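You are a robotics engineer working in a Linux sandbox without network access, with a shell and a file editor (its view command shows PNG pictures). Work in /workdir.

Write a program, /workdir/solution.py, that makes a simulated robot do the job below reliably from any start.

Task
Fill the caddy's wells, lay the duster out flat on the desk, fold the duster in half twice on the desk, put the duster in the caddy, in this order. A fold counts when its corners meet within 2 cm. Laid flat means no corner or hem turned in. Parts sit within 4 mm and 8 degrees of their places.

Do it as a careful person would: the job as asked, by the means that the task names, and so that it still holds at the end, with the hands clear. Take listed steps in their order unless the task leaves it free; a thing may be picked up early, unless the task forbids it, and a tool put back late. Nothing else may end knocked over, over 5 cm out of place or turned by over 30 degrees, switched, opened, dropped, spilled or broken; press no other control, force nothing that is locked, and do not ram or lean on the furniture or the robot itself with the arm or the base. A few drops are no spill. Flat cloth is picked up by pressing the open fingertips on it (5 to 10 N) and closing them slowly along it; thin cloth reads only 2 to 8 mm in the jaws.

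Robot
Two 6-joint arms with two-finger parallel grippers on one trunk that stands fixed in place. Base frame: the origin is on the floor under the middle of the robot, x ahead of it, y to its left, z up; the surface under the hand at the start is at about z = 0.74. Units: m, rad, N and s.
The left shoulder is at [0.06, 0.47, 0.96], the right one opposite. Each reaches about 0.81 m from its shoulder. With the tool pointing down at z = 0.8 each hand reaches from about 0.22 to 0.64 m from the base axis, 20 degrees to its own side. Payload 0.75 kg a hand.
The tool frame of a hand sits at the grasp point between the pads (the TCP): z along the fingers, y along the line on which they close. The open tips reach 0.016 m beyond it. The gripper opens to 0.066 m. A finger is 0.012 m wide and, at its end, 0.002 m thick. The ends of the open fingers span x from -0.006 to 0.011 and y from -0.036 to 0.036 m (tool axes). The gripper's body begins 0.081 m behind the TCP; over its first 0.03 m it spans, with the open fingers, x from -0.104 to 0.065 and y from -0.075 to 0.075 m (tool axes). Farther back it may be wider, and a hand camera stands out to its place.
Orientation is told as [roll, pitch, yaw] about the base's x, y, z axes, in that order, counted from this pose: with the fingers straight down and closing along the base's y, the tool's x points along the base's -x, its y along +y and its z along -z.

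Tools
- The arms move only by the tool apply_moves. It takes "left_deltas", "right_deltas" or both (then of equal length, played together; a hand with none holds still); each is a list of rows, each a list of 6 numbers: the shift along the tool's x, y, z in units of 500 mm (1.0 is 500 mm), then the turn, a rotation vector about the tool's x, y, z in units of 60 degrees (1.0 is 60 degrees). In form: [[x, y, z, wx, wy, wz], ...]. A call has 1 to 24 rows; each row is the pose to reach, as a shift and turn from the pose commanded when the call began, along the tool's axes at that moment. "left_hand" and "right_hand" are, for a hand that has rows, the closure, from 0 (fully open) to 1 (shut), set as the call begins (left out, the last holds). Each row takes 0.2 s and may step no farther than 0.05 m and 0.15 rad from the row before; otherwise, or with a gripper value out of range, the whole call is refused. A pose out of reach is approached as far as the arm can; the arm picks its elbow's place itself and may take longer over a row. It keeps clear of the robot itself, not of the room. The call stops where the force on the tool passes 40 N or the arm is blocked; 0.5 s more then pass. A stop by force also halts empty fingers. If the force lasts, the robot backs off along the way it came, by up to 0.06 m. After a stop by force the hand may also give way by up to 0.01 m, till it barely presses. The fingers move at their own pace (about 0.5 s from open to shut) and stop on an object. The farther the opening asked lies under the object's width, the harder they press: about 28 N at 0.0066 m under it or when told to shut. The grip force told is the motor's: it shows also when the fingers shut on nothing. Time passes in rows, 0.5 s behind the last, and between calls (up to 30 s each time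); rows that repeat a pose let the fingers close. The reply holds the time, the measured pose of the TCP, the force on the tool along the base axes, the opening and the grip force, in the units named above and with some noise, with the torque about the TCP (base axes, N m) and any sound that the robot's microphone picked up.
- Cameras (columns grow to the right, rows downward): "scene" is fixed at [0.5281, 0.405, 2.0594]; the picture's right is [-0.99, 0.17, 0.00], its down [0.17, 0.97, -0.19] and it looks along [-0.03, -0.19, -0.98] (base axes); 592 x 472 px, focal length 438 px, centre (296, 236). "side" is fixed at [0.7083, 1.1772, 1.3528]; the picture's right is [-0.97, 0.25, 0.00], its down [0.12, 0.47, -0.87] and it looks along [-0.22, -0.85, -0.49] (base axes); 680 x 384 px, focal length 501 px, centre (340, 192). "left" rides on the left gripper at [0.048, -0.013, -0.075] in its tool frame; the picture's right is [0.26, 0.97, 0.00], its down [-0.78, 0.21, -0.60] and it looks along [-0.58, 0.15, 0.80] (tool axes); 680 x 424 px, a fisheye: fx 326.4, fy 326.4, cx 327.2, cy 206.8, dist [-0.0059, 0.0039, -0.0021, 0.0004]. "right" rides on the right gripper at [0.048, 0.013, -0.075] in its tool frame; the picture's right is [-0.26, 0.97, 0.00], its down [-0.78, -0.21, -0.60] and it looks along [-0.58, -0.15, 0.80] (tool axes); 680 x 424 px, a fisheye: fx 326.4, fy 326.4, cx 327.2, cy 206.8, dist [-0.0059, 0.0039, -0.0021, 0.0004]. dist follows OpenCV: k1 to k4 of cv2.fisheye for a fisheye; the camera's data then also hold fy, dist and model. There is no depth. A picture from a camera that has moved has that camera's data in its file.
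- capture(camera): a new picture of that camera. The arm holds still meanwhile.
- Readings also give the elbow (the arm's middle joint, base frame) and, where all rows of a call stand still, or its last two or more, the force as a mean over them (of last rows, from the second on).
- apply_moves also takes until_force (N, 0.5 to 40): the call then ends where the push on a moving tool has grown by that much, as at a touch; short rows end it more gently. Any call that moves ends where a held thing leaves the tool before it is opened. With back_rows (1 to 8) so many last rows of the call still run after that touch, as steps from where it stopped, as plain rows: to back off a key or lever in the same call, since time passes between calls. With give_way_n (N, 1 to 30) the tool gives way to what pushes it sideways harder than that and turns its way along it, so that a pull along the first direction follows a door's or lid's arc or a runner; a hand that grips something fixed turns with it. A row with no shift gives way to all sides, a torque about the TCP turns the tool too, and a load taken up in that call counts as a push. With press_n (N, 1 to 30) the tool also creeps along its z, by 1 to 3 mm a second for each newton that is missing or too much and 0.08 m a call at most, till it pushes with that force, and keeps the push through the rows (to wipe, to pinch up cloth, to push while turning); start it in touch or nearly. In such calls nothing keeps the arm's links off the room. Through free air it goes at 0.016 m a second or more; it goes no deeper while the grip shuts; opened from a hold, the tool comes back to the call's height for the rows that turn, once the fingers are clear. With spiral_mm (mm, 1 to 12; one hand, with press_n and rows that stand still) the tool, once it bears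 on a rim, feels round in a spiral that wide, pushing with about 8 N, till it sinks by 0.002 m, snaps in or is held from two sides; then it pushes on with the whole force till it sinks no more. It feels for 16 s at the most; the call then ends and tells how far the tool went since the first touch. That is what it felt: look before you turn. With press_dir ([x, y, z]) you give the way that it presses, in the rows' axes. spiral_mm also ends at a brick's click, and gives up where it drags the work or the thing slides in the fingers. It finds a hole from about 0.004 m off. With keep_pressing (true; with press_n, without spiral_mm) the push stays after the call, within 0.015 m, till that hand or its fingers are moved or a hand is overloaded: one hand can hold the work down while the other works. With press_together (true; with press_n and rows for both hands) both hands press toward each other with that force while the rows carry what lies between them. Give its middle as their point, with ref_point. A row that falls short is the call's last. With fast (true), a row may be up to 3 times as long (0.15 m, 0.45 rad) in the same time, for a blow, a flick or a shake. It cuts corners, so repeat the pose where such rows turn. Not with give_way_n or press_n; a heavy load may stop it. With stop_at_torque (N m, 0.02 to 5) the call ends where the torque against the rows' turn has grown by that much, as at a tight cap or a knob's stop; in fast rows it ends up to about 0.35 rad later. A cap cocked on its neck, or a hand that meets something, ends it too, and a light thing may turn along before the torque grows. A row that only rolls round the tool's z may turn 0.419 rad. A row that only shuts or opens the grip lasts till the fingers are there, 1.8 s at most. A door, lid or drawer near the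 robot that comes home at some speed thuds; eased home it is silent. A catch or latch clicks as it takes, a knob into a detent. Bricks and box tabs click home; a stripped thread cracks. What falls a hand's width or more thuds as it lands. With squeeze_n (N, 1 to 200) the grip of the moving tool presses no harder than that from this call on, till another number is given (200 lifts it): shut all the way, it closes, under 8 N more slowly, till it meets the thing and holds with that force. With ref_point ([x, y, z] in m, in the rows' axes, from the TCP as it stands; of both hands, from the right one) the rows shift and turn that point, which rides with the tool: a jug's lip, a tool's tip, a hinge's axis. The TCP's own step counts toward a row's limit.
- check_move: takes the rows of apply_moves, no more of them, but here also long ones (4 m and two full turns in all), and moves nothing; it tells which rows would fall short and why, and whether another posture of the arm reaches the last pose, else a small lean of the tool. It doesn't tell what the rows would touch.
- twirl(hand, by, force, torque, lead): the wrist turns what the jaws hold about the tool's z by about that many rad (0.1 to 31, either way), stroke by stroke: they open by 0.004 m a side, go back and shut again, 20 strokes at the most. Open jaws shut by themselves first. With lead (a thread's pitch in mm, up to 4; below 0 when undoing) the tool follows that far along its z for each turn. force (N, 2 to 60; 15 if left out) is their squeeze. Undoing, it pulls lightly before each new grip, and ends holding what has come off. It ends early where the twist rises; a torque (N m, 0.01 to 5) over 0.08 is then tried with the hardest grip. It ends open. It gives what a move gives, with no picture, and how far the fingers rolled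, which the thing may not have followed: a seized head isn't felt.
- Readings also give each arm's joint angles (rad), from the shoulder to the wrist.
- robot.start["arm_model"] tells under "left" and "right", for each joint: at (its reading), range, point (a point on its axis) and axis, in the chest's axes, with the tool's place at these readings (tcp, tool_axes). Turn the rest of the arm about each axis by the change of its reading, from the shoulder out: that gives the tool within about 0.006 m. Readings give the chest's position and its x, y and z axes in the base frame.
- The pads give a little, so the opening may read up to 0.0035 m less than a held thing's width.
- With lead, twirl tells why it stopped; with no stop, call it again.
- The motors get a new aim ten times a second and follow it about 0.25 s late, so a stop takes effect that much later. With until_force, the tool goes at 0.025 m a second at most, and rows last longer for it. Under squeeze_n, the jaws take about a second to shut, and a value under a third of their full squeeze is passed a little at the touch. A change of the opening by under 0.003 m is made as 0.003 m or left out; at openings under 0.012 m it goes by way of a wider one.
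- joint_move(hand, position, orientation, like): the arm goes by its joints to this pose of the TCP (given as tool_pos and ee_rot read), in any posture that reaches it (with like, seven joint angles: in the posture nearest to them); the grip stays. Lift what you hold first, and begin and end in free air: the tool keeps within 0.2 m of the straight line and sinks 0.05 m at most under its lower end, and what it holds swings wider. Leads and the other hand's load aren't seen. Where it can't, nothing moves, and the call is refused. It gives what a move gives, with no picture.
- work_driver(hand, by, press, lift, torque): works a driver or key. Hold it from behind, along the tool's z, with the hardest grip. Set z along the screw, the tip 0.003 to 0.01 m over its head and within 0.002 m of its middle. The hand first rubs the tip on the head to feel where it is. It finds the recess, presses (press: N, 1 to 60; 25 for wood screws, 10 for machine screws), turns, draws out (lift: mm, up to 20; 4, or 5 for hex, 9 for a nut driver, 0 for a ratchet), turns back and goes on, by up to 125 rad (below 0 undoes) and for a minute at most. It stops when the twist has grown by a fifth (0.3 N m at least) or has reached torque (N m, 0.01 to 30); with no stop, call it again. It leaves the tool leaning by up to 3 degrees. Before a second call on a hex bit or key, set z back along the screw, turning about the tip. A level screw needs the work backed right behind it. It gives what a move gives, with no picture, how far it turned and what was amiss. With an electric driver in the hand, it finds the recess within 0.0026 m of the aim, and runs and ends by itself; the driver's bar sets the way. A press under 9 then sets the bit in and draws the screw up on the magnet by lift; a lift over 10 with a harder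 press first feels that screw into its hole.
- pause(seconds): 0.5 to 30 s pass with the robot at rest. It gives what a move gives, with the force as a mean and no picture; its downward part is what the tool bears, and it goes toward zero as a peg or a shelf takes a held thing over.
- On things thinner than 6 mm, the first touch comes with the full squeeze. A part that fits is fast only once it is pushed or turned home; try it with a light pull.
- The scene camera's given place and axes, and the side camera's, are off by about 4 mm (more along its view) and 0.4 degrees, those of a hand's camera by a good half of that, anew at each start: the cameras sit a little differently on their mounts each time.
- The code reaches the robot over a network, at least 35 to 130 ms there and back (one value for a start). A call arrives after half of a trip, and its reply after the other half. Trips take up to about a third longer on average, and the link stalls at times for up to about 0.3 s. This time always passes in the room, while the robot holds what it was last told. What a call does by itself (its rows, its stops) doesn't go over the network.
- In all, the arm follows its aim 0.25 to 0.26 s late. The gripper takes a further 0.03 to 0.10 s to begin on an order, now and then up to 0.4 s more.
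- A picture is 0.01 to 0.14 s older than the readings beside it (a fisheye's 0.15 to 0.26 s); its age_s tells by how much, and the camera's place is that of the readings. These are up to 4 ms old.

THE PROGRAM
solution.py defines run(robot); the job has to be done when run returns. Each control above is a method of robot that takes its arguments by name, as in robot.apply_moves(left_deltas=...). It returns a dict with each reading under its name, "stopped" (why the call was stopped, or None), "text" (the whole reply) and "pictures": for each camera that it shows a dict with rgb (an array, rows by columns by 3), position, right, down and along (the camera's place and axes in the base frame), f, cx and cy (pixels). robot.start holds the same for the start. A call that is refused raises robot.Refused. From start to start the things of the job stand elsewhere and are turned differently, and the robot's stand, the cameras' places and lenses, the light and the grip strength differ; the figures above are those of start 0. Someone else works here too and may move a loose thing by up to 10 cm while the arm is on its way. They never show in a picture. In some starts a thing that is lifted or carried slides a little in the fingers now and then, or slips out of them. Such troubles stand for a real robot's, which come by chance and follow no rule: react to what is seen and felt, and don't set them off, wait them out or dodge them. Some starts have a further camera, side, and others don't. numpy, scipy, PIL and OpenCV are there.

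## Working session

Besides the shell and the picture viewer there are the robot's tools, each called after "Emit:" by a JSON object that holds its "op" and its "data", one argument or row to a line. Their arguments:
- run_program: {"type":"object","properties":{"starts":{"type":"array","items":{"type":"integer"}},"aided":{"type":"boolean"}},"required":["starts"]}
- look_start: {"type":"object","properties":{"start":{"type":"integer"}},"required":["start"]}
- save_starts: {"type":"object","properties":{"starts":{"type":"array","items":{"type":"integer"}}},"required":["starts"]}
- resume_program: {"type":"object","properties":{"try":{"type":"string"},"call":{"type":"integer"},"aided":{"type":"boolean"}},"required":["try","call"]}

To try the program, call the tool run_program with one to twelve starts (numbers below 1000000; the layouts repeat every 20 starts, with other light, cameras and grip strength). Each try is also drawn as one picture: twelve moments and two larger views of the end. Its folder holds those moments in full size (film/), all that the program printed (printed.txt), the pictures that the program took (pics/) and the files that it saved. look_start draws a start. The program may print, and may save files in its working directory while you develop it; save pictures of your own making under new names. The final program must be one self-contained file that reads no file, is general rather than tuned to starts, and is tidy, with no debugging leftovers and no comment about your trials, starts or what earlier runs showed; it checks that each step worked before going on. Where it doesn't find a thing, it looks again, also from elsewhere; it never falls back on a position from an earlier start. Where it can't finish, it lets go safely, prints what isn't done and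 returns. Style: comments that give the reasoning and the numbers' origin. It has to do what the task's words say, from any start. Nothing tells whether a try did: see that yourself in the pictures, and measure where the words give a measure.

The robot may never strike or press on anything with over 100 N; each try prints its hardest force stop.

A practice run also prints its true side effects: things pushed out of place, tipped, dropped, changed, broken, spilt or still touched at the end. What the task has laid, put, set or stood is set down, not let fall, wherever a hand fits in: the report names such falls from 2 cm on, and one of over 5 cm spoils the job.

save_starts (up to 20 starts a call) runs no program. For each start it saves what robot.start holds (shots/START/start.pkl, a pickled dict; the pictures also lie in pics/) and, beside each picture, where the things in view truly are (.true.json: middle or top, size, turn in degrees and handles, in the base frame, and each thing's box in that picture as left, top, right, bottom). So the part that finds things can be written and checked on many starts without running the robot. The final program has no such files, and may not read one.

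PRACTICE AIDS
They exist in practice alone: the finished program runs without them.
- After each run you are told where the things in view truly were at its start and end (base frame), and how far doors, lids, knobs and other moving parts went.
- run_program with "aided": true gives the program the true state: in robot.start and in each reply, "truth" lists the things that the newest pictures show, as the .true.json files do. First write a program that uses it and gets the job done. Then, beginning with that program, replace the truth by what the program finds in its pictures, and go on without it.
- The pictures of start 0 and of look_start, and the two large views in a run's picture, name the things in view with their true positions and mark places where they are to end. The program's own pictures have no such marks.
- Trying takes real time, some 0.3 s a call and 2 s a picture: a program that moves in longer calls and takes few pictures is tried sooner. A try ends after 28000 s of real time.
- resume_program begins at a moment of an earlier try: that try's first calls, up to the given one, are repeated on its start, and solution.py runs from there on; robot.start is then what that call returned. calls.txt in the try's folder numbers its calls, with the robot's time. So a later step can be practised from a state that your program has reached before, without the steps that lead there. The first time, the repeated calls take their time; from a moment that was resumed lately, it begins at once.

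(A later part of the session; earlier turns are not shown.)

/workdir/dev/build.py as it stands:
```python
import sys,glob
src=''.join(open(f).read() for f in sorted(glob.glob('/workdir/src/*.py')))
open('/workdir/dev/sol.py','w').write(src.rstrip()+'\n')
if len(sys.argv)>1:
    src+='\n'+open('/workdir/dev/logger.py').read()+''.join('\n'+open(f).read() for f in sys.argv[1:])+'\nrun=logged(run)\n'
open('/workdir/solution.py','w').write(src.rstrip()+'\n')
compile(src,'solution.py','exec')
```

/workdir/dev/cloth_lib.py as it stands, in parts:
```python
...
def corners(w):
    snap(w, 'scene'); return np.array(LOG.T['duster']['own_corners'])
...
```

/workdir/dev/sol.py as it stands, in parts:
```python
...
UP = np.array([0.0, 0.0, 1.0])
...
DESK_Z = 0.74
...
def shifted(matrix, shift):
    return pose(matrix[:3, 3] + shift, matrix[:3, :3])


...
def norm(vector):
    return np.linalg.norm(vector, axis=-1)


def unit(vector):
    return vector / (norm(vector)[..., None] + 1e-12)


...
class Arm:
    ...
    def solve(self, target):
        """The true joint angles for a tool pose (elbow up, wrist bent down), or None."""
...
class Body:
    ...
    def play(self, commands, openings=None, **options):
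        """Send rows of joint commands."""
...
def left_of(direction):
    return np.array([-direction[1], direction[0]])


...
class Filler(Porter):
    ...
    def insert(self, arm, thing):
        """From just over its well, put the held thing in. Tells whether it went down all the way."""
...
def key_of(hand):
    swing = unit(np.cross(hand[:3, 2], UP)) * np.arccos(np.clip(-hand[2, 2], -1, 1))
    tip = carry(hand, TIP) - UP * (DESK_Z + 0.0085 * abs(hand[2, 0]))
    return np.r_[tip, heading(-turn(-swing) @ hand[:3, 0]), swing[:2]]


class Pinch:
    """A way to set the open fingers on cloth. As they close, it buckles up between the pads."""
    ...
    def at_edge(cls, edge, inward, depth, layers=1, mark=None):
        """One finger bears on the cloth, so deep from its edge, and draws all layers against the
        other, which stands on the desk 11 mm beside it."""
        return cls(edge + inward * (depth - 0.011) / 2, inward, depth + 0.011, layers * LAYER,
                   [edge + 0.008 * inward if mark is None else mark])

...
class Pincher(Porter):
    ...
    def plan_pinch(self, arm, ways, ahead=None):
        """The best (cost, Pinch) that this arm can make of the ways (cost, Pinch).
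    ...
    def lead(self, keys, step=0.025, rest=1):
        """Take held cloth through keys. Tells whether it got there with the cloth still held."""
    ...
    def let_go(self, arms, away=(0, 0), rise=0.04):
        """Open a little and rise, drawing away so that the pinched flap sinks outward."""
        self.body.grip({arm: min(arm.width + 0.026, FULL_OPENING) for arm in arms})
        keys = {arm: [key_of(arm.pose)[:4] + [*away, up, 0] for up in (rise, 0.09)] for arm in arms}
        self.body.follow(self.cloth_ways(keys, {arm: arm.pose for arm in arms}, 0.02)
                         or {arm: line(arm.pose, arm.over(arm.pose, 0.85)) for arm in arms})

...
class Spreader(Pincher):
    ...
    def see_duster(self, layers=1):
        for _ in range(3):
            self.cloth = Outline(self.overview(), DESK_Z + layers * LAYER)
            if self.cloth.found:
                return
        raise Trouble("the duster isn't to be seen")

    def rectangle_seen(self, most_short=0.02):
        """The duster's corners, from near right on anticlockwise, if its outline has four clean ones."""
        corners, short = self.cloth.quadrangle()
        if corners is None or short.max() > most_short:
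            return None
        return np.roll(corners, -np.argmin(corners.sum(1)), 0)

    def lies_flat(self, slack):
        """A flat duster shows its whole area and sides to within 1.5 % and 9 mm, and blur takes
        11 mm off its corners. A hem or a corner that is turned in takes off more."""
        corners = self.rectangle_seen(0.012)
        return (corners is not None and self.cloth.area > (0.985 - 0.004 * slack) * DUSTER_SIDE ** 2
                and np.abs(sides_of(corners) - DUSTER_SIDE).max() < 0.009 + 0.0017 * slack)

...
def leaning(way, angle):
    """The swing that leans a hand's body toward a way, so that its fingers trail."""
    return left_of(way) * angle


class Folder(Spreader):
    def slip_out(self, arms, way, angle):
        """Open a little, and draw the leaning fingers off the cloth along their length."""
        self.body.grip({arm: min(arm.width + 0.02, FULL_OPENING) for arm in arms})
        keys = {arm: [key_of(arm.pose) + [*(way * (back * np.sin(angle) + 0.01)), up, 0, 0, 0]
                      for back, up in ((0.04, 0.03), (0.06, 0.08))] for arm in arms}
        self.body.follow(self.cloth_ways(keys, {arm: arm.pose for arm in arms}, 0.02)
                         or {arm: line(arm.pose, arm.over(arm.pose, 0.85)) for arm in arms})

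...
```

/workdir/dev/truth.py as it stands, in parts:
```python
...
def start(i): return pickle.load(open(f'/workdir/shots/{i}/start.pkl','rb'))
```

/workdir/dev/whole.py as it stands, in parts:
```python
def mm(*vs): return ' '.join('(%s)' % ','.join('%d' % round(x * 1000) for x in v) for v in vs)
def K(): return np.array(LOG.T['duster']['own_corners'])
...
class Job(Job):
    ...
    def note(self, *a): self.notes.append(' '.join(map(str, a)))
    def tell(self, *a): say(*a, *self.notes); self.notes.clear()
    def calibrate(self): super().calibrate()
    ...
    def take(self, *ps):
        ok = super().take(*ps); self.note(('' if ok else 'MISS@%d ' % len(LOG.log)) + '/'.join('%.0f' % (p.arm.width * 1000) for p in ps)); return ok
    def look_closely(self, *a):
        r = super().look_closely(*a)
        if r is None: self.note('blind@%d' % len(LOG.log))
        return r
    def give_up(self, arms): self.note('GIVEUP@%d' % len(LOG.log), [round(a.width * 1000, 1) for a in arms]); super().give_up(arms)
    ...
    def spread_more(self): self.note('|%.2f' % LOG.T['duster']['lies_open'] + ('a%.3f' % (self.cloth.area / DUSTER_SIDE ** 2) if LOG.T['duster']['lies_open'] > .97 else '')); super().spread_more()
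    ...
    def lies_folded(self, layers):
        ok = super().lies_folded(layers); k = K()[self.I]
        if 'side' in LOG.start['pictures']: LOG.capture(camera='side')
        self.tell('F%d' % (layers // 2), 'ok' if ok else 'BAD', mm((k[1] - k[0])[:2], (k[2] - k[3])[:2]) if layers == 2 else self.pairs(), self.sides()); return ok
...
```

View /workdir/a.png

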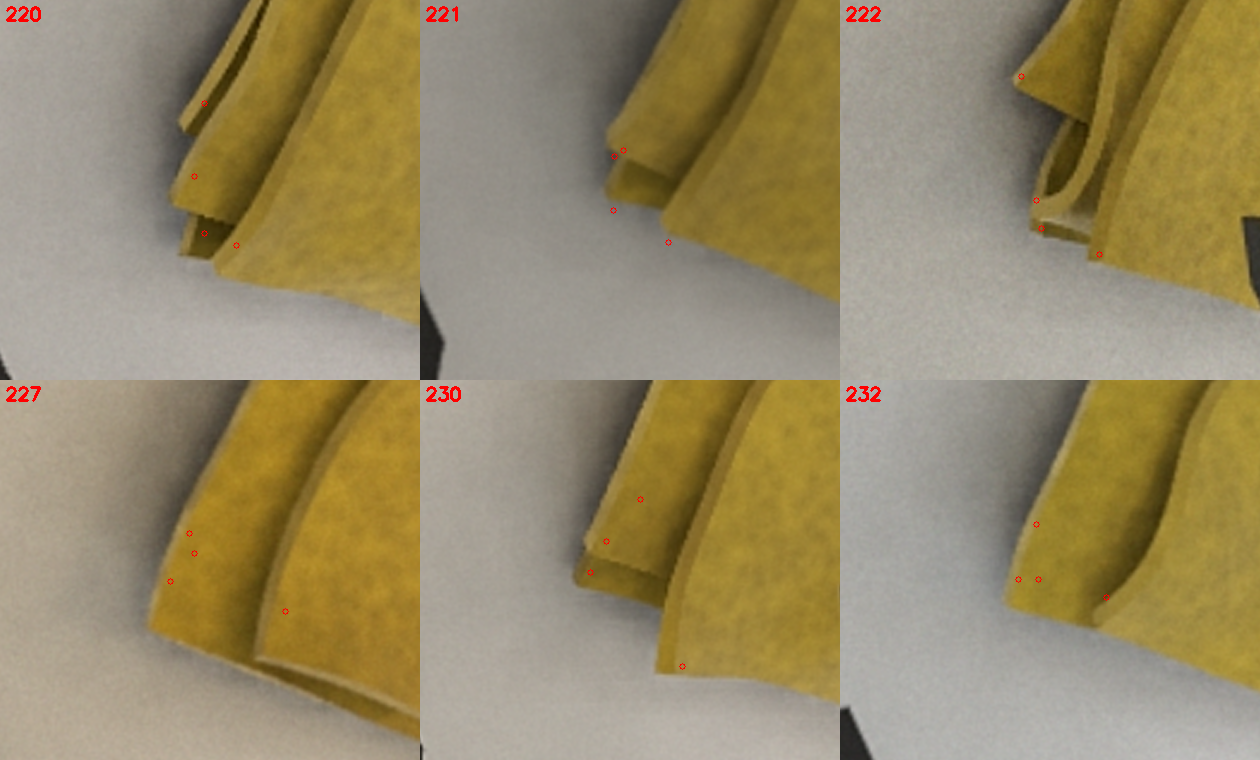

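```bash
cd /workdir
cat > dev/exp16.py <<'E'
import hashlib
def variant_of(table, salt=0):
    return table[int(hashlib.md5(np.asarray(LOG.start['pictures']['scene']['rgb']).tobytes() + bytes([salt])).hexdigest(), 16) % len(table)]
class X(Job):
    dive = 0
    def make_room(self): return False
    def snap(self):
        for c in ('side', 'scene'):
            if c in LOG.start['pictures']: LOG.capture(camera=c)
    def rel(self):
        k = K()[self.I]; return mm(*(k - k.mean(0)))
    def v1(self, depth, inset, lean, s, low=.012):
        c = self.rectangle_seen(); k = K(); n = [norm(k[:, :2] - x).argmin() for x in c]; self.I = [n[1], n[0], n[3], n[2]]
        marks = c + 0.01 * unit(c.mean(0) - c); ps = []; across = left_of(unit(c[0] - c[3]))
        for arm, j in ((self.right, 0), (self.left, 3)):
            inward = -left_of(across) * arm.side
            ps.append(self.plan_pinch(arm, [(0, Pinch.at_edge(c[j] + inset * inward, across, depth, 1, marks[j]))], inward)[1])
        if not all(ps) or not self.take(*ps): return False
        arms, way = self.body.arms, np.array([-1., 0]); st = {a: key_of(a.pose) for a in arms}; span = norm(st[self.left][:2] - st[self.right][:2]) - .002
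        X0 = .335; end = X0 + depth - .003
        def keys(*m, sh={}):
            return {a: [[*(np.array([x, self.flat_y + a.side * span / 2]) + sh.get(a, 0)), h, -a.side * np.pi / 2, *leaning(way, r * lean)] for x, h, r in m] for a in arms}
        lift = keys((.42, .2, 0), (.4, .3, 0), (.33, .335, 0), (.27, .33, 0))
        for a in arms: lift[a].insert(0, st[a] + [.02, 0, .06, 0, 0, 0])
        if not (self.lead(lift, .035, rest=3) and self.lead(keys((.33, .27, 0), (.47, .17, 0), (.53, .15, 0), (.48, .135, 0), (end + .07, .09, .6)), .025, rest=2)):
            self.give_up(arms); return False
        sh = {}
        for a, j in ((self.right, 0), (self.left, 3)):
            nominal = np.array([X0, self.flat_y + a.side * (span / 2 + inset + .001)]); guess = nominal - c[j]
            seen = self.look_closely(a, [marks[j]], guess, .045); sh[a] = (0 if seen is None else seen - guess) + np.array([0, -s])
        self.snap(); self.note('sh', mm(*sh.values()), 'true', mm(K()[self.I[0]] - [X0, self.flat_y - span / 2 - inset, DESK_Z], K()[self.I[3]] - [X0, self.flat_y + span / 2 + inset, DESK_Z]))
        self.lead(keys((end + .025, .05, 1), (end, .022, 1), (end, low, 1), sh=sh), .015); self.snap(); k = K()[self.I]; self.note('held', mm(k[1] - k[0], k[2] - k[3]))
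        self.slip_out(arms, way, lean); return True
    def plan2(self, corners, depth):
        arm, way, edge = self.left, unit(corners[1] - corners[2]), (corners[2] + corners[3]) / 2
        marks = corners + 0.01 * unit(corners.mean(0) - corners)
        end = edge + way * (((corners[0] + corners[1]) / 2 - edge) @ way - depth + .0025)
        _, pinch = self.plan_pinch(arm, [(0, Pinch.at_edge(edge, way, depth, 2, marks[2]))], left_of(way))
        keys = np.array([[*(pinch.middle + gone * way), height, pinch.yaw, 0, 0] for gone, height in ((0.008, 0.039), (0.05, 0.099), (0.125, 0.124))]
            + [[*(end - to_go * way), height, pinch.yaw, *leaning(way, lean)] for to_go, height, lean in ((0.07, 0.099, 0.42), (0.025, 0.059, 0.7), (0, 0.031, 0.7), (0, 0.019, 0.7))])
        return pinch, keys, marks[1]
    def mock(self, kind):
        c = self.rectangle_seen(.03); m = c.mean(0); j = int(norm(c - K()[:, :2].mean(0)).argmin())
        if 'closed' in kind: j = (j + 2) % 4
        inward = unit(unit(c[(j + 1) % 4] - c[j]) + unit(c[j - 1] - c[j])); mark = [c[j] + .01 * inward]
        if 'straddle' in kind:
            d = .034 if 'deep' in kind else .025
            way = Pinch(c[j] + d * inward, left_of(inward), .066, 0, mark); hold = way.middle; lean = 0
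        else: way = Pinch.at_edge(c[j] + .005 * inward, inward, .045, 4, mark[0]); hold = way.inner; lean = .35
        _, p = min((self.plan_pinch(a, [(0, way)]) for a in self.body.arms), key=lambda q: q[0]); arm = p.arm
        self.dive = 0 if 'straddle' in kind else .012
        ok = self.take(p); self.dive = 0
        if not ok: return False
        LOG.capture(camera=arm.name); self.snap(); self.note('pinched', self.rel())
        s0 = key_of(arm.pose); yaw = s0[3]; w = -inward; end = np.array([.43, .05]) + hold - m; keep = s0[4:] * (lean == 0)
        keys = [[*(end - w * g), h, yaw, *(leaning(w, r * lean) + keep * r)] for g, h, r in ((0.17, 0.25, 0), (0.165, 0.2, 0), (0.1, 0.13, 0.3), (0.025, 0.055, 1), (0, 0.02 if lean else .006, 1))]
        over = s0[:2] + .05 * inward
        if not self.lead({arm: [[*s0[:2], .03, *s0[3:]], [*over, .12, yaw], [*over, .26, yaw], keys[0]]}, .03, rest=3): self.give_up([arm]); return False
        self.snap(); self.note('hang', self.rel()); self.lead({arm: keys[1:]}, .015)
        if lean: self.slip_out([arm], w, lean)
        else: self.let_go([arm])
        return True
    def fold_again(self, *a):
        self.dive = variant_of([0, .006], 7); self.note('dive', self.dive); r = super().fold_again(*a); self.dive = 0; return r
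def run(robot):
    w = X(robot); w.calibrate(); g = w.body.grip
    def grip(op, rows=1, **o):
        if w.dive and o.get('squeeze_n') == 60:
            d, w.dive = w.dive, 0
            return w.body.play({a: [a.solve(shifted(a.aim, -UP * d * k)) for k in (.1, .35, .6, .85, 1, 1)] for a in op}, op, **o)
        return g(op, rows, **o)
    w.body.grip = grip
    try:
        for _ in range(14):
            w.see_duster()
            if w.lies_flat(4) and w.cloth.points[:, 0].min() > w.near_x - .015: break
            w.spread_more()
        w.tell('FLAT %.2f' % LOG.T['duster']['lies_open'])
        v = variant_of([.022, .028], 1), variant_of([.018, .04], 2), .6, .007
        ok = w.v1(*v); w.see_duster(2); w.note(v[:2])
        if not ok or not w.lies_folded(2): return
        for _ in range(2):
            if w.fold_again(*w.plan2(w.rectangle_seen(.03), .022)): break
            w.see_duster(2)
        w.see_duster(4)
        if not w.lies_folded(4): return
        kinds = list(variant_of(list(itertools.permutations(['straddle', 'straddle deep', 'straddle closed', 'scoop closed', 'scoop'])), 3))
        for kind in kinds:
            w.note(kind); w.mock(kind); w.see_duster(4); w.lies_folded(4)
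            if w.rectangle_seen(.03) is None or norm(K()[:, :2] - K()[:, :2].mean(0)).max() > .035: break
    finally:
        if w.notes: w.tell('END')
E
python3 dev/build.py dev/whole.py dev/exp16.py; cat runs/02[4-7]*/printed.txt | cut -c1-260
```

```text
 25   174s fold2 True (-8,-4,-12) (1,-4,-5) (5,-7,4) (2,14,13) (159,165,158,142)  5.5 held (-2,-13,-31) (6,-13,-21) (0,9,30) (-4,17,22)
  1   174s pairs (9,5,21,21,13,18)
AttributeError: 'NoneType' object has no attribute 'hand'
 [('run', 2269), ('stow2', 2245)]
  1   174s pairs (9,5,21,21,13,18)
 26   204s stow True (-19,26,-6) (14,-10,-4) (-9,-20,-1) (15,3,11) pairs (49,25,33,41,47,13) 0.791 way -29  9.6 pinched (-6,-4,-12) (3,-4,-4) (4,-6,5) (1,14,12) hang (-25,18,-14) (-7,-1,-12) (-6,-21,7) (37,4,18)
  1   174s pairs (9,5,21,21,13,18)
 25   203s stow True (-11,-1,-14) (-1,-4,-6) (4,-8,3) (9,12,15) pairs (10,6,21,25,17,19) 0.787 way 105  8.1 pinched (-8,-2,-16) (0,0,-4) (3,-3,12) (5,6,8) hang (-5,-2,-16) (0,-2,-3) (-2,-2,12) (6,5,8)
```

Emit:
{"op": "run_program", "data": {
  "starts": [240,246,249,251,257,260,266,269,271,277,280,286],
  "aided": true
}}

```text
start 240: the program ran to its end; ended at 134 s after 92 calls; force stops 0; side effects: none; picture: runs/029_start240/film.png
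truly, at the start (base frame, m): caddy middle [0.658, -0.248, 0.76], turned 158.0 degrees; polish bottle middle [0.415, -0.307, 0.797], turned 150.0 degrees; pot brush middle [0.317, -0.331, 0.776], turned -156.0 degrees; pumice block middle [0.409, -0.189, 0.775], turned -67.0 degrees; dry sponge middle [0.377, -0.412, 0.782], turned -104.0 degrees; duster middle [0.425, 0.207, 0.762], its own corners [[0.549, 0.235, 0.761], [0.466, 0.282, 0.743], [0.351, 0.147, 0.744], [0.496, 0.093, 0.743]], 28% lying open; desk top [0.599, 0.09, 0.74], turned 90.0 degrees; caddy top [0.671, -0.217, 0.745], turned 158.0 degrees
truly, at the end (base frame, m): caddy middle [0.658, -0.248, 0.76], turned 158.0 degrees; polish bottle middle [0.415, -0.307, 0.797], turned 150.0 degrees; pot brush middle [0.317, -0.331, 0.776], turned -156.0 degrees; pumice block middle [0.409, -0.189, 0.775], turned -67.0 degrees; dry sponge middle [0.377, -0.412, 0.782], turned -104.0 degrees; duster middle [0.459, 0.122, 0.743], its own corners [[0.613, 0.276, 0.748], [0.303, 0.275, 0.743], [0.305, -0.038, 0.744], [0.612, -0.037, 0.747]], 99% lying open; desk top [0.599, 0.09, 0.74], turned 90.0 degrees; caddy top [0.671, -0.217, 0.745], turned 158.0 degrees
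 73   109s FLAT 0.99 |0.28 drag 4 |0.47 far 4/3 O |0.96 slide(15,0)
 92   134s END MISS@88 28/26 (0.022, 0.04)

start 246: the program ran to its end; ended at 235 s after 163 calls; force stops 0; side effects: none; picture: runs/029_start246/film.png
truly, at the start (base frame, m): caddy middle [0.623, -0.329, 0.76], turned -35.0 degrees; polish bottle middle [0.379, -0.306, 0.797], turned -153.0 degrees; pot brush middle [0.301, -0.269, 0.776], turned 94.0 degrees; pumice block middle [0.356, -0.467, 0.775], turned 30.0 degrees; dry sponge middle [0.331, -0.196, 0.782], turned -90.0 degrees; duster middle [0.492, 0.225, 0.76], its own corners [[0.621, 0.19, 0.761], [0.573, 0.285, 0.743], [0.414, 0.207, 0.743], [0.491, 0.087, 0.746]], 29% lying open; desk top [0.599, -0.01, 0.74], turned 90.0 degrees; caddy top [0.603, -0.357, 0.745], turned -35.0 degrees
truly, at the end (base frame, m): caddy middle [0.623, -0.329, 0.76], turned -35.0 degrees; polish bottle middle [0.379, -0.306, 0.797], turned -153.0 degrees; pot brush middle [0.301, -0.269, 0.776], turned 94.0 degrees; pumice block middle [0.356, -0.467, 0.775], turned 30.0 degrees; dry sponge middle [0.331, -0.196, 0.782], turned -90.0 degrees; duster middle [0.434, 0.06, 0.752], its own corners [[0.349, -0.006, 0.763], [0.359, -0.018, 0.751], [0.368, -0.022, 0.746], [0.33, 0.033, 0.743]], 29% lying open; desk top [0.599, -0.01, 0.74], turned 90.0 degrees; caddy top [0.603, -0.357, 0.745], turned -35.0 degrees
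 74   108s FLAT 1.00 |0.29 drag 3 |0.68 far 5/2 O |1.00a1.002 slide(19,0)
103   147s F1 ok (11,-9) (0,-19) (152,315,154,323) 3/6 sh (-27,-8) (-18,-2) true (-27,12,3) (-12,15,3) held (12,-16,14) (13,-20,5) (0.028, 0.04)
119   170s F2 ok (13,16,3,7,4,19) (-2,-1) (8,-10) (-2,3) (-3,6) (162,152,162,158) dive 0.006 4
143   206s F2 ok (8,13,8,29,21,21) (13,-7) (6,-3) (-5,3) (-12,7) (143,157,164,141) straddle 8 pinched (-1,1,-12) (4,1,-8) (0,-2,5) (-4,0,16) hang (3,7,-9) (6,5,-4) (0,-4,1) (-9,-9,12)
163   235s F2 BAD (67,10,16,43,59,25) (-21,36) (17,-19) (8,-15) (-3,-3) (172,149,158,179) scoop closed 10 pinched (11,-8,-12) (5,-3,-5) (-5,2,1) (-10,10,16) hang (-8,44,-16) (19,-16,-3) (8,-15,6) (-18,-12,12)

start 249: the program ran to its end; ended at 134 s after 101 calls; force stops 1, the hardest at 45 N; side effects: none; picture: runs/029_start249/film.png
truly, at the start (base frame, m): caddy middle [0.653, -0.269, 0.76], turned 165.0 degrees; polish bottle middle [0.432, -0.348, 0.797], turned 115.0 degrees; pot brush middle [0.434, -0.488, 0.776], turned 166.0 degrees; pumice block middle [0.382, -0.275, 0.775], turned 69.0 degrees; dry sponge middle [0.385, -0.127, 0.782], turned 84.0 degrees; duster middle [0.479, 0.211, 0.762], its own corners [[0.598, 0.245, 0.757], [0.526, 0.289, 0.743], [0.4, 0.142, 0.744], [0.565, 0.116, 0.743]], 29% lying open; desk top [0.649, 0.04, 0.74], turned 90.0 degrees; caddy top [0.662, -0.236, 0.745], turned 165.0 degrees
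truly, at the end (base frame, m): caddy middle [0.653, -0.269, 0.76], turned 165.0 degrees; polish bottle middle [0.432, -0.348, 0.797], turned 115.0 degrees; pot brush middle [0.434, -0.488, 0.776], turned 166.0 degrees; pumice block middle [0.382, -0.275, 0.775], turned 69.0 degrees; dry sponge middle [0.385, -0.127, 0.782], turned 84.0 degrees; duster middle [0.39, 0.115, 0.747], its own corners [[0.333, 0.284, 0.75], [0.293, 0.261, 0.747], [0.316, -0.051, 0.744], [0.324, -0.03, 0.749]], 56% lying open; desk top [0.649, 0.04, 0.74], turned 90.0 degrees; caddy top [0.662, -0.236, 0.745], turned 165.0 degrees
 71    97s FLAT 1.00 |0.29 drag 3 |0.47 near 4/11 O |1.00a0.992 slide(28,0)
  [call 94 stopped: in row 1 (left hand): the force on the tool passed its limit a]
101   134s F1 BAD (8,21) (40,23) (148,318,179,327) 3/8 sh (-25,5) (-34,-22) true (-12,-23,5) (-33,-18,6) held (19,26,2) (35,22,3) (0.028, 0.04)

start 251: the program ran to its end; ended at 98 s after 72 calls; force stops 0; side effects: none; picture: runs/029_start251/film.png
truly, at the start (base frame, m): caddy middle [0.577, -0.308, 0.76], turned 28.0 degrees; polish bottle middle [0.288, -0.269, 0.797], turned 147.0 degrees; pot brush middle [0.414, -0.58, 0.776], turned -7.0 degrees; pumice block middle [0.355, -0.372, 0.775], turned -104.0 degrees; dry sponge middle [0.304, -0.118, 0.782], turned 93.0 degrees; duster middle [0.437, 0.124, 0.766], its own corners [[0.548, 0.073, 0.743], [0.5, 0.184, 0.743], [0.372, 0.111, 0.743], [0.437, -0.011, 0.751]], 23% lying open; desk top [0.549, -0.06, 0.74], turned 90.0 degrees; caddy top [0.593, -0.338, 0.745], turned 28.0 degrees
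truly, at the end (base frame, m): caddy middle [0.577, -0.308, 0.76], turned 28.0 degrees; polish bottle middle [0.288, -0.269, 0.797], turned 147.0 degrees; pot brush middle [0.414, -0.58, 0.776], turned -7.0 degrees; pumice block middle [0.355, -0.372, 0.775], turned -104.0 degrees; dry sponge middle [0.304, -0.118, 0.782], turned 93.0 degrees; duster middle [0.521, 0.157, 0.743], its own corners [[0.745, 0.142, 0.743], [0.536, 0.378, 0.745], [0.298, 0.17, 0.744], [0.505, -0.063, 0.754]], 100% lying open; desk top [0.549, -0.06, 0.74], turned 90.0 degrees; caddy top [0.593, -0.338, 0.745], turned 28.0 degrees
 71    98s FLAT 1.00 |0.23 drag 2 |0.64 drag 4 |0.92 slide(114,0) |1.00a1.010 slide(23,0)
 72    98s END (0.028, 0.04)

start 257: the program ran to its end; ended at 264 s after 194 calls; force stops 0; side effects: none; picture: runs/029_start257/film.png
truly, at the start (base frame, m): caddy middle [0.672, -0.3, 0.76], turned -30.0 degrees; polish bottle middle [0.451, -0.355, 0.797], turned 84.0 degrees; pot brush middle [0.386, -0.222, 0.776], turned 171.0 degrees; pumice block middle [0.361, -0.353, 0.775], turned 14.0 degrees; dry sponge middle [0.325, -0.127, 0.782], turned -92.0 degrees; duster middle [0.38, 0.298, 0.762], its own corners [[0.5, 0.239, 0.757], [0.471, 0.332, 0.743], [0.297, 0.296, 0.744], [0.324, 0.173, 0.757]], 28% lying open; desk top [0.549, 0.04, 0.74], turned 90.0 degrees; caddy top [0.655, -0.329, 0.745], turned -30.0 degrees
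truly, at the end (base frame, m): caddy middle [0.672, -0.3, 0.76], turned -30.0 degrees; polish bottle middle [0.451, -0.355, 0.797], turned 84.0 degrees; pot brush middle [0.386, -0.222, 0.776], turned 171.0 degrees; pumice block middle [0.361, -0.353, 0.775], turned 14.0 degrees; dry sponge middle [0.324, -0.127, 0.782], turned -92.0 degrees; duster middle [0.435, 0.066, 0.757], its own corners [[0.581, 0.158, 0.78], [0.357, -0.017, 0.753], [0.342, -0.027, 0.747], [0.338, 0.031, 0.743]], 35% lying open; desk top [0.549, 0.04, 0.74], turned 90.0 degrees; caddy top [0.655, -0.329, 0.745], turned -30.0 degrees
 85   118s FLAT 1.00 |0.28 drag 6 |0.50 far 10/4 O |0.82 near 4/4 I
113   153s F1 ok (10,-5) (2,-15) (157,317,150,316) 4/4 sh (-22,-9) (-19,-3) true (-24,3,3) (-21,13,3) held (11,3,25) (4,-22,4) (0.022, 0.04)
130   176s F2 ok (10,6,11,17,15,14) (-10,2) (-2,-4) (5,-4) (7,7) (153,153,158,162) dive 0 5
151   204s F2 ok (39,12,20,16,35,24) (7,21) (-10,-14) (2,-14) (3,6) (169,151,146,167) straddle closed 7 pinched (-10,2,-15) (-1,-6,-4) (6,-5,3) (5,8,15) hang (18,26,-29) (5,4,-7) (-3,-16,8) (-20,-15,27)
173   232s F2 BAD (40,16,23,31,46,29) (-18,21) (-4,-16) (12,-14) (11,9) (178,158,148,180) scoop 7 pinched (-5,11,-16) (0,-6,7) (5,-7,9) (0,3,0) hang (-78,-38,-195) (24,10,69) (29,10,69) (23,17,58)
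194   264s F2 BAD (58,18,284,274,52,302) (-66,-5) (-62,-63) (-47,-53) (176,122) None straddle deep 8 pinched (0,0,-16) (-13,-7,-7) (3,-2,-5) (9,9,27) hang (-20,-21,44) (-35,-33,48) (-22,-30,61) (78,82,-154)

start 260: the program ran to its end; ended at 153 s after 107 calls; force stops 1, the hardest at 40 N; side effects: none; picture: runs/029_start260/film.png
truly, at the start (base frame, m): caddy middle [0.658, -0.248, 0.76], turned 158.0 degrees; polish bottle middle [0.416, -0.306, 0.797], turned 150.0 degrees; pot brush middle [0.317, -0.331, 0.776], turned -156.0 degrees; pumice block middle [0.409, -0.189, 0.775], turned -67.0 degrees; dry sponge middle [0.377, -0.412, 0.782], turned -104.0 degrees; duster middle [0.425, 0.208, 0.762], its own corners [[0.549, 0.235, 0.761], [0.466, 0.282, 0.743], [0.351, 0.147, 0.744], [0.496, 0.093, 0.743]], 28% lying open; desk top [0.599, 0.09, 0.74], turned 90.0 degrees; caddy top [0.671, -0.216, 0.745], turned 158.0 degrees
truly, at the end (base frame, m): caddy middle [0.658, -0.248, 0.76], turned 158.0 degrees; polish bottle middle [0.416, -0.306, 0.797], turned 150.0 degrees; pot brush middle [0.317, -0.331, 0.776], turned -156.0 degrees; pumice block middle [0.409, -0.189, 0.775], turned -67.0 degrees; dry sponge middle [0.377, -0.412, 0.782], turned -104.0 degrees; duster middle [0.462, 0.115, 0.743], its own corners [[0.615, 0.278, 0.743], [0.302, 0.266, 0.745], [0.309, -0.045, 0.744], [0.614, -0.035, 0.748]], 99% lying open; desk top [0.599, 0.09, 0.74], turned 90.0 degrees; caddy top [0.671, -0.216, 0.745], turned 158.0 degrees
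 86   126s FLAT 0.98 |0.28 drag 4 |0.49 drag 3 |0.62 near 4/4 I |0.98a0.976 slide(23,0)
  [call 96 stopped: in row 5 (right hand): the force on the tool passed its limit ]
107   152s END MISS@103 30/26 (0.022, 0.04)

start 266: the program ran to its end; ended at 363 s after 253 calls; force stops 0; side effects: none; picture: runs/029_start266/film.png
truly, at the start (base frame, m): caddy middle [0.623, -0.329, 0.76], turned -35.0 degrees; polish bottle middle [0.379, -0.306, 0.797], turned -153.0 degrees; pot brush middle [0.301, -0.269, 0.776], turned 94.0 degrees; pumice block middle [0.356, -0.467, 0.775], turned 30.0 degrees; dry sponge middle [0.331, -0.196, 0.782], turned -90.0 degrees; duster middle [0.492, 0.225, 0.76], its own corners [[0.621, 0.19, 0.761], [0.573, 0.285, 0.743], [0.414, 0.207, 0.743], [0.491, 0.087, 0.746]], 29% lying open; desk top [0.599, -0.01, 0.74], turned 90.0 degrees; caddy top [0.603, -0.357, 0.745], turned -35.0 degrees
truly, at the end (base frame, m): caddy middle [0.623, -0.329, 0.76], turned -35.0 degrees; polish bottle middle [0.379, -0.306, 0.797], turned -153.0 degrees; pot brush middle [0.301, -0.269, 0.776], turned 94.0 degrees; pumice block middle [0.356, -0.467, 0.775], turned 30.0 degrees; dry sponge middle [0.331, -0.196, 0.782], turned -90.0 degrees; duster middle [0.444, 0.061, 0.756], its own corners [[0.387, -0.029, 0.743], [0.41, -0.047, 0.751], [0.375, -0.032, 0.747], [0.364, 0.017, 0.746]], 27% lying open; desk top [0.599, -0.01, 0.74], turned 90.0 degrees; caddy top [0.603, -0.357, 0.745], turned -35.0 degrees
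142   215s FLAT 0.99 |0.29 drag 3 |0.65 drag 4 |0.90 drag 3 |0.89 slide(17,0) |0.91 slide(15,0) |0.92 near 4/4 I |0.93 slide(33,0) |0.94 slide(27,0) |0.96 near 3/5 O
172   252s F1 ok (1,4) (6,-4) (156,318,155,318) 2/2 sh (-30,-5) (-23,-4) true (-21,-2,4) (-21,0,3) held (4,3,20) (10,-6,19) (0.022, 0.018)
189   275s F2 ok (4,20,14,13,19,11) (-8,0) (-7,4) (10,-8) (5,5) (154,153,163,158) dive 0.006 4
211   304s F2 ok (27,20,38,15,44,26) (-15,13) (10,3) (20,-14) (-16,-2) (169,153,150,168) scoop closed 9 pinched (-7,0,-10) (-6,4,-2) (9,-10,0) (5,7,11) hang (-13,24,-21) (6,1,-1) (14,-20,8) (-7,-6,14)
232   335s F2 ok (28,12,34,10,36,29) (-14,9) (13,1) (17,-10) (-16,-1) (160,162,158,158) straddle deep 9 pinched (-2,0,-6) (5,8,1) (2,1,-1) (-6,-10,7) hang (8,4,-8) (1,7,8) (1,2,1) (-9,-12,0)
253   362s F2 BAD (51,29,38,50,79,12) (-20,40) (3,-6) (26,-24) (-9,-9) (159,139,148,201) straddle closed 8 pinched (-18,10,-1) (15,-1,-3) (22,-11,1) (-19,2,5) hang (-4,50,-21) (6,-6,-5) (23,-13,0) (-26,-32,25)

start 269: the program ran to its end; ended at 147 s after 96 calls; force stops 1, the hardest at 40 N; side effects: none; picture: runs/029_start269/film.png
truly, at the start (base frame, m): caddy middle [0.653, -0.268, 0.76], turned 165.0 degrees; polish bottle middle [0.432, -0.348, 0.797], turned 115.0 degrees; pot brush middle [0.434, -0.488, 0.776], turned 166.0 degrees; pumice block middle [0.383, -0.275, 0.775], turned 69.0 degrees; dry sponge middle [0.385, -0.127, 0.782], turned 84.0 degrees; duster middle [0.479, 0.211, 0.762], its own corners [[0.598, 0.245, 0.757], [0.526, 0.29, 0.743], [0.4, 0.142, 0.744], [0.565, 0.116, 0.743]], 29% lying open; desk top [0.649, 0.04, 0.74], turned 90.0 degrees; caddy top [0.662, -0.236, 0.745], turned 165.0 degrees
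truly, at the end (base frame, m): caddy middle [0.653, -0.268, 0.76], turned 165.0 degrees; polish bottle middle [0.432, -0.348, 0.797], turned 115.0 degrees; pot brush middle [0.434, -0.488, 0.776], turned 166.0 degrees; pumice block middle [0.383, -0.275, 0.775], turned 69.0 degrees; dry sponge middle [0.385, -0.127, 0.782], turned 84.0 degrees; duster middle [0.423, 0.094, 0.748], its own corners [[0.384, 0.209, 0.751], [0.296, 0.233, 0.747], [0.341, -0.08, 0.743], [0.355, -0.012, 0.748]], 61% lying open; desk top [0.649, 0.04, 0.74], turned 90.0 degrees; caddy top [0.662, -0.236, 0.745], turned 165.0 degrees
 71   104s FLAT 1.00 |0.29 drag 3 |0.47 near 7/7 O |1.00a1.009 slide(21,0)
  [call 80 stopped: in row 5 (right hand): the force on the tool passed its limit ]
 96   146s END 3/4 GIVEUP@87 [0.0, 2.9] (0.028, 0.04)

start 271: the program ran to its end; ended at 152 s after 103 calls; force stops 0; side effects: none; picture: runs/029_start271/film.png
truly, at the start (base frame, m): caddy middle [0.577, -0.308, 0.76], turned 28.0 degrees; polish bottle middle [0.288, -0.269, 0.797], turned 147.0 degrees; pot brush middle [0.414, -0.58, 0.776], turned -7.0 degrees; pumice block middle [0.355, -0.372, 0.775], turned -104.0 degrees; dry sponge middle [0.304, -0.118, 0.782], turned 93.0 degrees; duster middle [0.437, 0.124, 0.766], its own corners [[0.548, 0.073, 0.743], [0.5, 0.184, 0.743], [0.372, 0.111, 0.743], [0.437, -0.011, 0.751]], 23% lying open; desk top [0.549, -0.06, 0.74], turned 90.0 degrees; caddy top [0.593, -0.339, 0.745], turned 28.0 degrees
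truly, at the end (base frame, m): caddy middle [0.577, -0.308, 0.76], turned 28.0 degrees; polish bottle middle [0.288, -0.269, 0.797], turned 147.0 degrees; pot brush middle [0.414, -0.58, 0.776], turned -7.0 degrees; pumice block middle [0.355, -0.372, 0.775], turned -104.0 degrees; dry sponge middle [0.304, -0.118, 0.782], turned 93.0 degrees; duster middle [0.514, 0.159, 0.743], its own corners [[0.739, 0.144, 0.743], [0.529, 0.379, 0.746], [0.292, 0.172, 0.744], [0.498, -0.06, 0.754]], 100% lying open; desk top [0.549, -0.06, 0.74], turned 90.0 degrees; caddy top [0.593, -0.339, 0.745], turned 28.0 degrees
102   152s FLAT 1.00 |0.23 drag blind@37 MISS@37 39 |0.23 drag 3 |0.64 drag 5 |0.90 slide(107,0) |1.00a1.006 slide(31,0) |1.00a1.006 slide(31,0) |1.00a1.006 slide(31,0) |1.00a1.008 slide(27,0)
103   152s END (0.028, 0.04)

start 277: the program ran to its end; ended at 287 s after 203 calls; force stops 1, the hardest at 40 N; side effects: none; picture: runs/029_start277/film.png
truly, at the start (base frame, m): caddy middle [0.672, -0.3, 0.76], turned -30.0 degrees; polish bottle middle [0.451, -0.355, 0.797], turned 84.0 degrees; pot brush middle [0.386, -0.222, 0.776], turned 171.0 degrees; pumice block middle [0.361, -0.353, 0.775], turned 14.0 degrees; dry sponge middle [0.325, -0.127, 0.782], turned -92.0 degrees; duster middle [0.38, 0.298, 0.762], its own corners [[0.5, 0.239, 0.757], [0.471, 0.332, 0.743], [0.297, 0.296, 0.744], [0.324, 0.173, 0.757]], 28% lying open; desk top [0.549, 0.04, 0.74], turned 90.0 degrees; caddy top [0.655, -0.329, 0.745], turned -30.0 degrees
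truly, at the end (base frame, m): caddy middle [0.672, -0.3, 0.76], turned -30.0 degrees; polish bottle middle [0.451, -0.355, 0.797], turned 84.0 degrees; pot brush middle [0.386, -0.222, 0.776], turned 171.0 degrees; pumice block middle [0.361, -0.353, 0.775], turned 14.0 degrees; dry sponge middle [0.325, -0.127, 0.782], turned -92.0 degrees; duster middle [0.436, 0.053, 0.758], its own corners [[0.364, -0.039, 0.773], [0.352, -0.014, 0.772], [0.323, 0.104, 0.748], [0.36, -0.019, 0.758]], 31% lying open; desk top [0.549, 0.04, 0.74], turned 90.0 degrees; caddy top [0.655, -0.329, 0.745], turned -30.0 degrees
135   200s FLAT 1.00 |0.28 drag 5 |0.50 far 5/4 O |0.77 far 3/5 O |0.77 near 4/4 I |0.95 near 4/4 O |0.99a1.014 slide(19,0)
  [call 158 stopped: in row 6 (left hand): the force on the tool passed its limit a]
163   234s F1 ok (1,5) (7,7) (154,316,155,320) 2/3 sh (-30,-7) (-29,0) true (-31,-8,4) (-30,-1,4) held (3,6,20) (4,5,16) (0.022, 0.04)
182   258s F2 ok (4,18,27,16,15,12) (-4,-3) (-4,1) (10,-11) (-3,13) (154,142,163,169) dive 0 4
203   286s F2 BAD (128,20,28,122,149,9) (-27,96) (10,-27) (14,-47) (2,-22) None straddle deep 10 pinched (-1,-5,-2) (-6,2,-4) (4,-6,5) (3,9,0) hang (-34,16,-161) (12,-4,47) (12,-13,54) (12,2,60)

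start 280: the program ran to its end; ended at 185 s after 127 calls; force stops 0; side effects: none; picture: runs/029_start280/film.png
truly, at the start (base frame, m): caddy middle [0.658, -0.248, 0.76], turned 158.0 degrees; polish bottle middle [0.415, -0.307, 0.797], turned 150.0 degrees; pot brush middle [0.317, -0.331, 0.776], turned -156.0 degrees; pumice block middle [0.409, -0.189, 0.775], turned -67.0 degrees; dry sponge middle [0.377, -0.412, 0.782], turned -104.0 degrees; duster middle [0.425, 0.207, 0.762], its own corners [[0.549, 0.235, 0.761], [0.466, 0.282, 0.743], [0.351, 0.147, 0.744], [0.496, 0.093, 0.743]], 28% lying open; desk top [0.599, 0.09, 0.74], turned 90.0 degrees; caddy top [0.671, -0.217, 0.745], turned 158.0 degrees
truly, at the end (base frame, m): caddy middle [0.658, -0.248, 0.76], turned 158.0 degrees; polish bottle middle [0.415, -0.307, 0.797], turned 150.0 degrees; pot brush middle [0.317, -0.331, 0.776], turned -156.0 degrees; pumice block middle [0.409, -0.189, 0.775], turned -67.0 degrees; dry sponge middle [0.377, -0.412, 0.782], turned -104.0 degrees; duster middle [0.369, 0.12, 0.747], its own corners [[0.291, 0.265, 0.756], [0.29, 0.285, 0.743], [0.279, -0.033, 0.743], [0.312, -0.046, 0.751]], 54% lying open; desk top [0.599, 0.09, 0.74], turned 90.0 degrees; caddy top [0.671, -0.217, 0.745], turned 158.0 degrees
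 99   148s FLAT 1.00 |0.28 drag 4 |0.70 drag 4 |0.71 far 3/4 O |0.89 near 5/10 O
127   184s F1 BAD (33,-13) (1,-20) (164,315,151,328) 6/3 sh (-30,-10) (-40,-14) true (-39,1,3) (-32,0,3) held (31,-10,14) (4,-21,14) (0.022, 0.018)

start 286: the program ran to its end; ended at 292 s after 184 calls; force stops 0; side effects: none; picture: runs/029_start286/film.png
truly, at the start (base frame, m): caddy middle [0.623, -0.329, 0.76], turned -35.0 degrees; polish bottle middle [0.379, -0.306, 0.797], turned -153.0 degrees; pot brush middle [0.301, -0.269, 0.776], turned 94.0 degrees; pumice block middle [0.357, -0.467, 0.775], turned 30.0 degrees; dry sponge middle [0.331, -0.196, 0.782], turned -90.0 degrees; duster middle [0.492, 0.225, 0.76], its own corners [[0.621, 0.19, 0.761], [0.573, 0.285, 0.743], [0.414, 0.207, 0.743], [0.49, 0.087, 0.746]], 29% lying open; desk top [0.599, -0.01, 0.74], turned 90.0 degrees; caddy top [0.604, -0.357, 0.745], turned -35.0 degrees
truly, at the end (base frame, m): caddy middle [0.623, -0.329, 0.76], turned -35.0 degrees; polish bottle middle [0.379, -0.306, 0.797], turned -153.0 degrees; pot brush middle [0.301, -0.269, 0.776], turned 94.0 degrees; pumice block middle [0.357, -0.467, 0.775], turned 30.0 degrees; dry sponge middle [0.331, -0.196, 0.782], turned -90.0 degrees; duster middle [0.486, 0.144, 0.743], its own corners [[0.306, 0.012, 0.749], [0.36, 0.323, 0.749], [0.665, 0.269, 0.749], [0.619, -0.033, 0.747]], 100% lying open; desk top [0.599, -0.01, 0.74], turned 90.0 degrees; caddy top [0.604, -0.357, 0.745], turned -35.0 degrees
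184   292s FLAT 1.00 |0.29 drag 4 |0.66 drag 3 |0.89 drag 3 |0.90 slide(23,0) |0.93 slide(17,0) |0.94 near 3/4 I |0.91 slide(14,0) |0.92 slide(15,0) |0.93 drag 3 |0.94 slide(31,0) |0.96 slide(15,0) |0.97 drag 3 |0.96 slide(23,0) |0.97 near 3/7 O
TypeError: 'NoneType' object is not iterable
 [('run', 2462), ('v1', 2395)]
```

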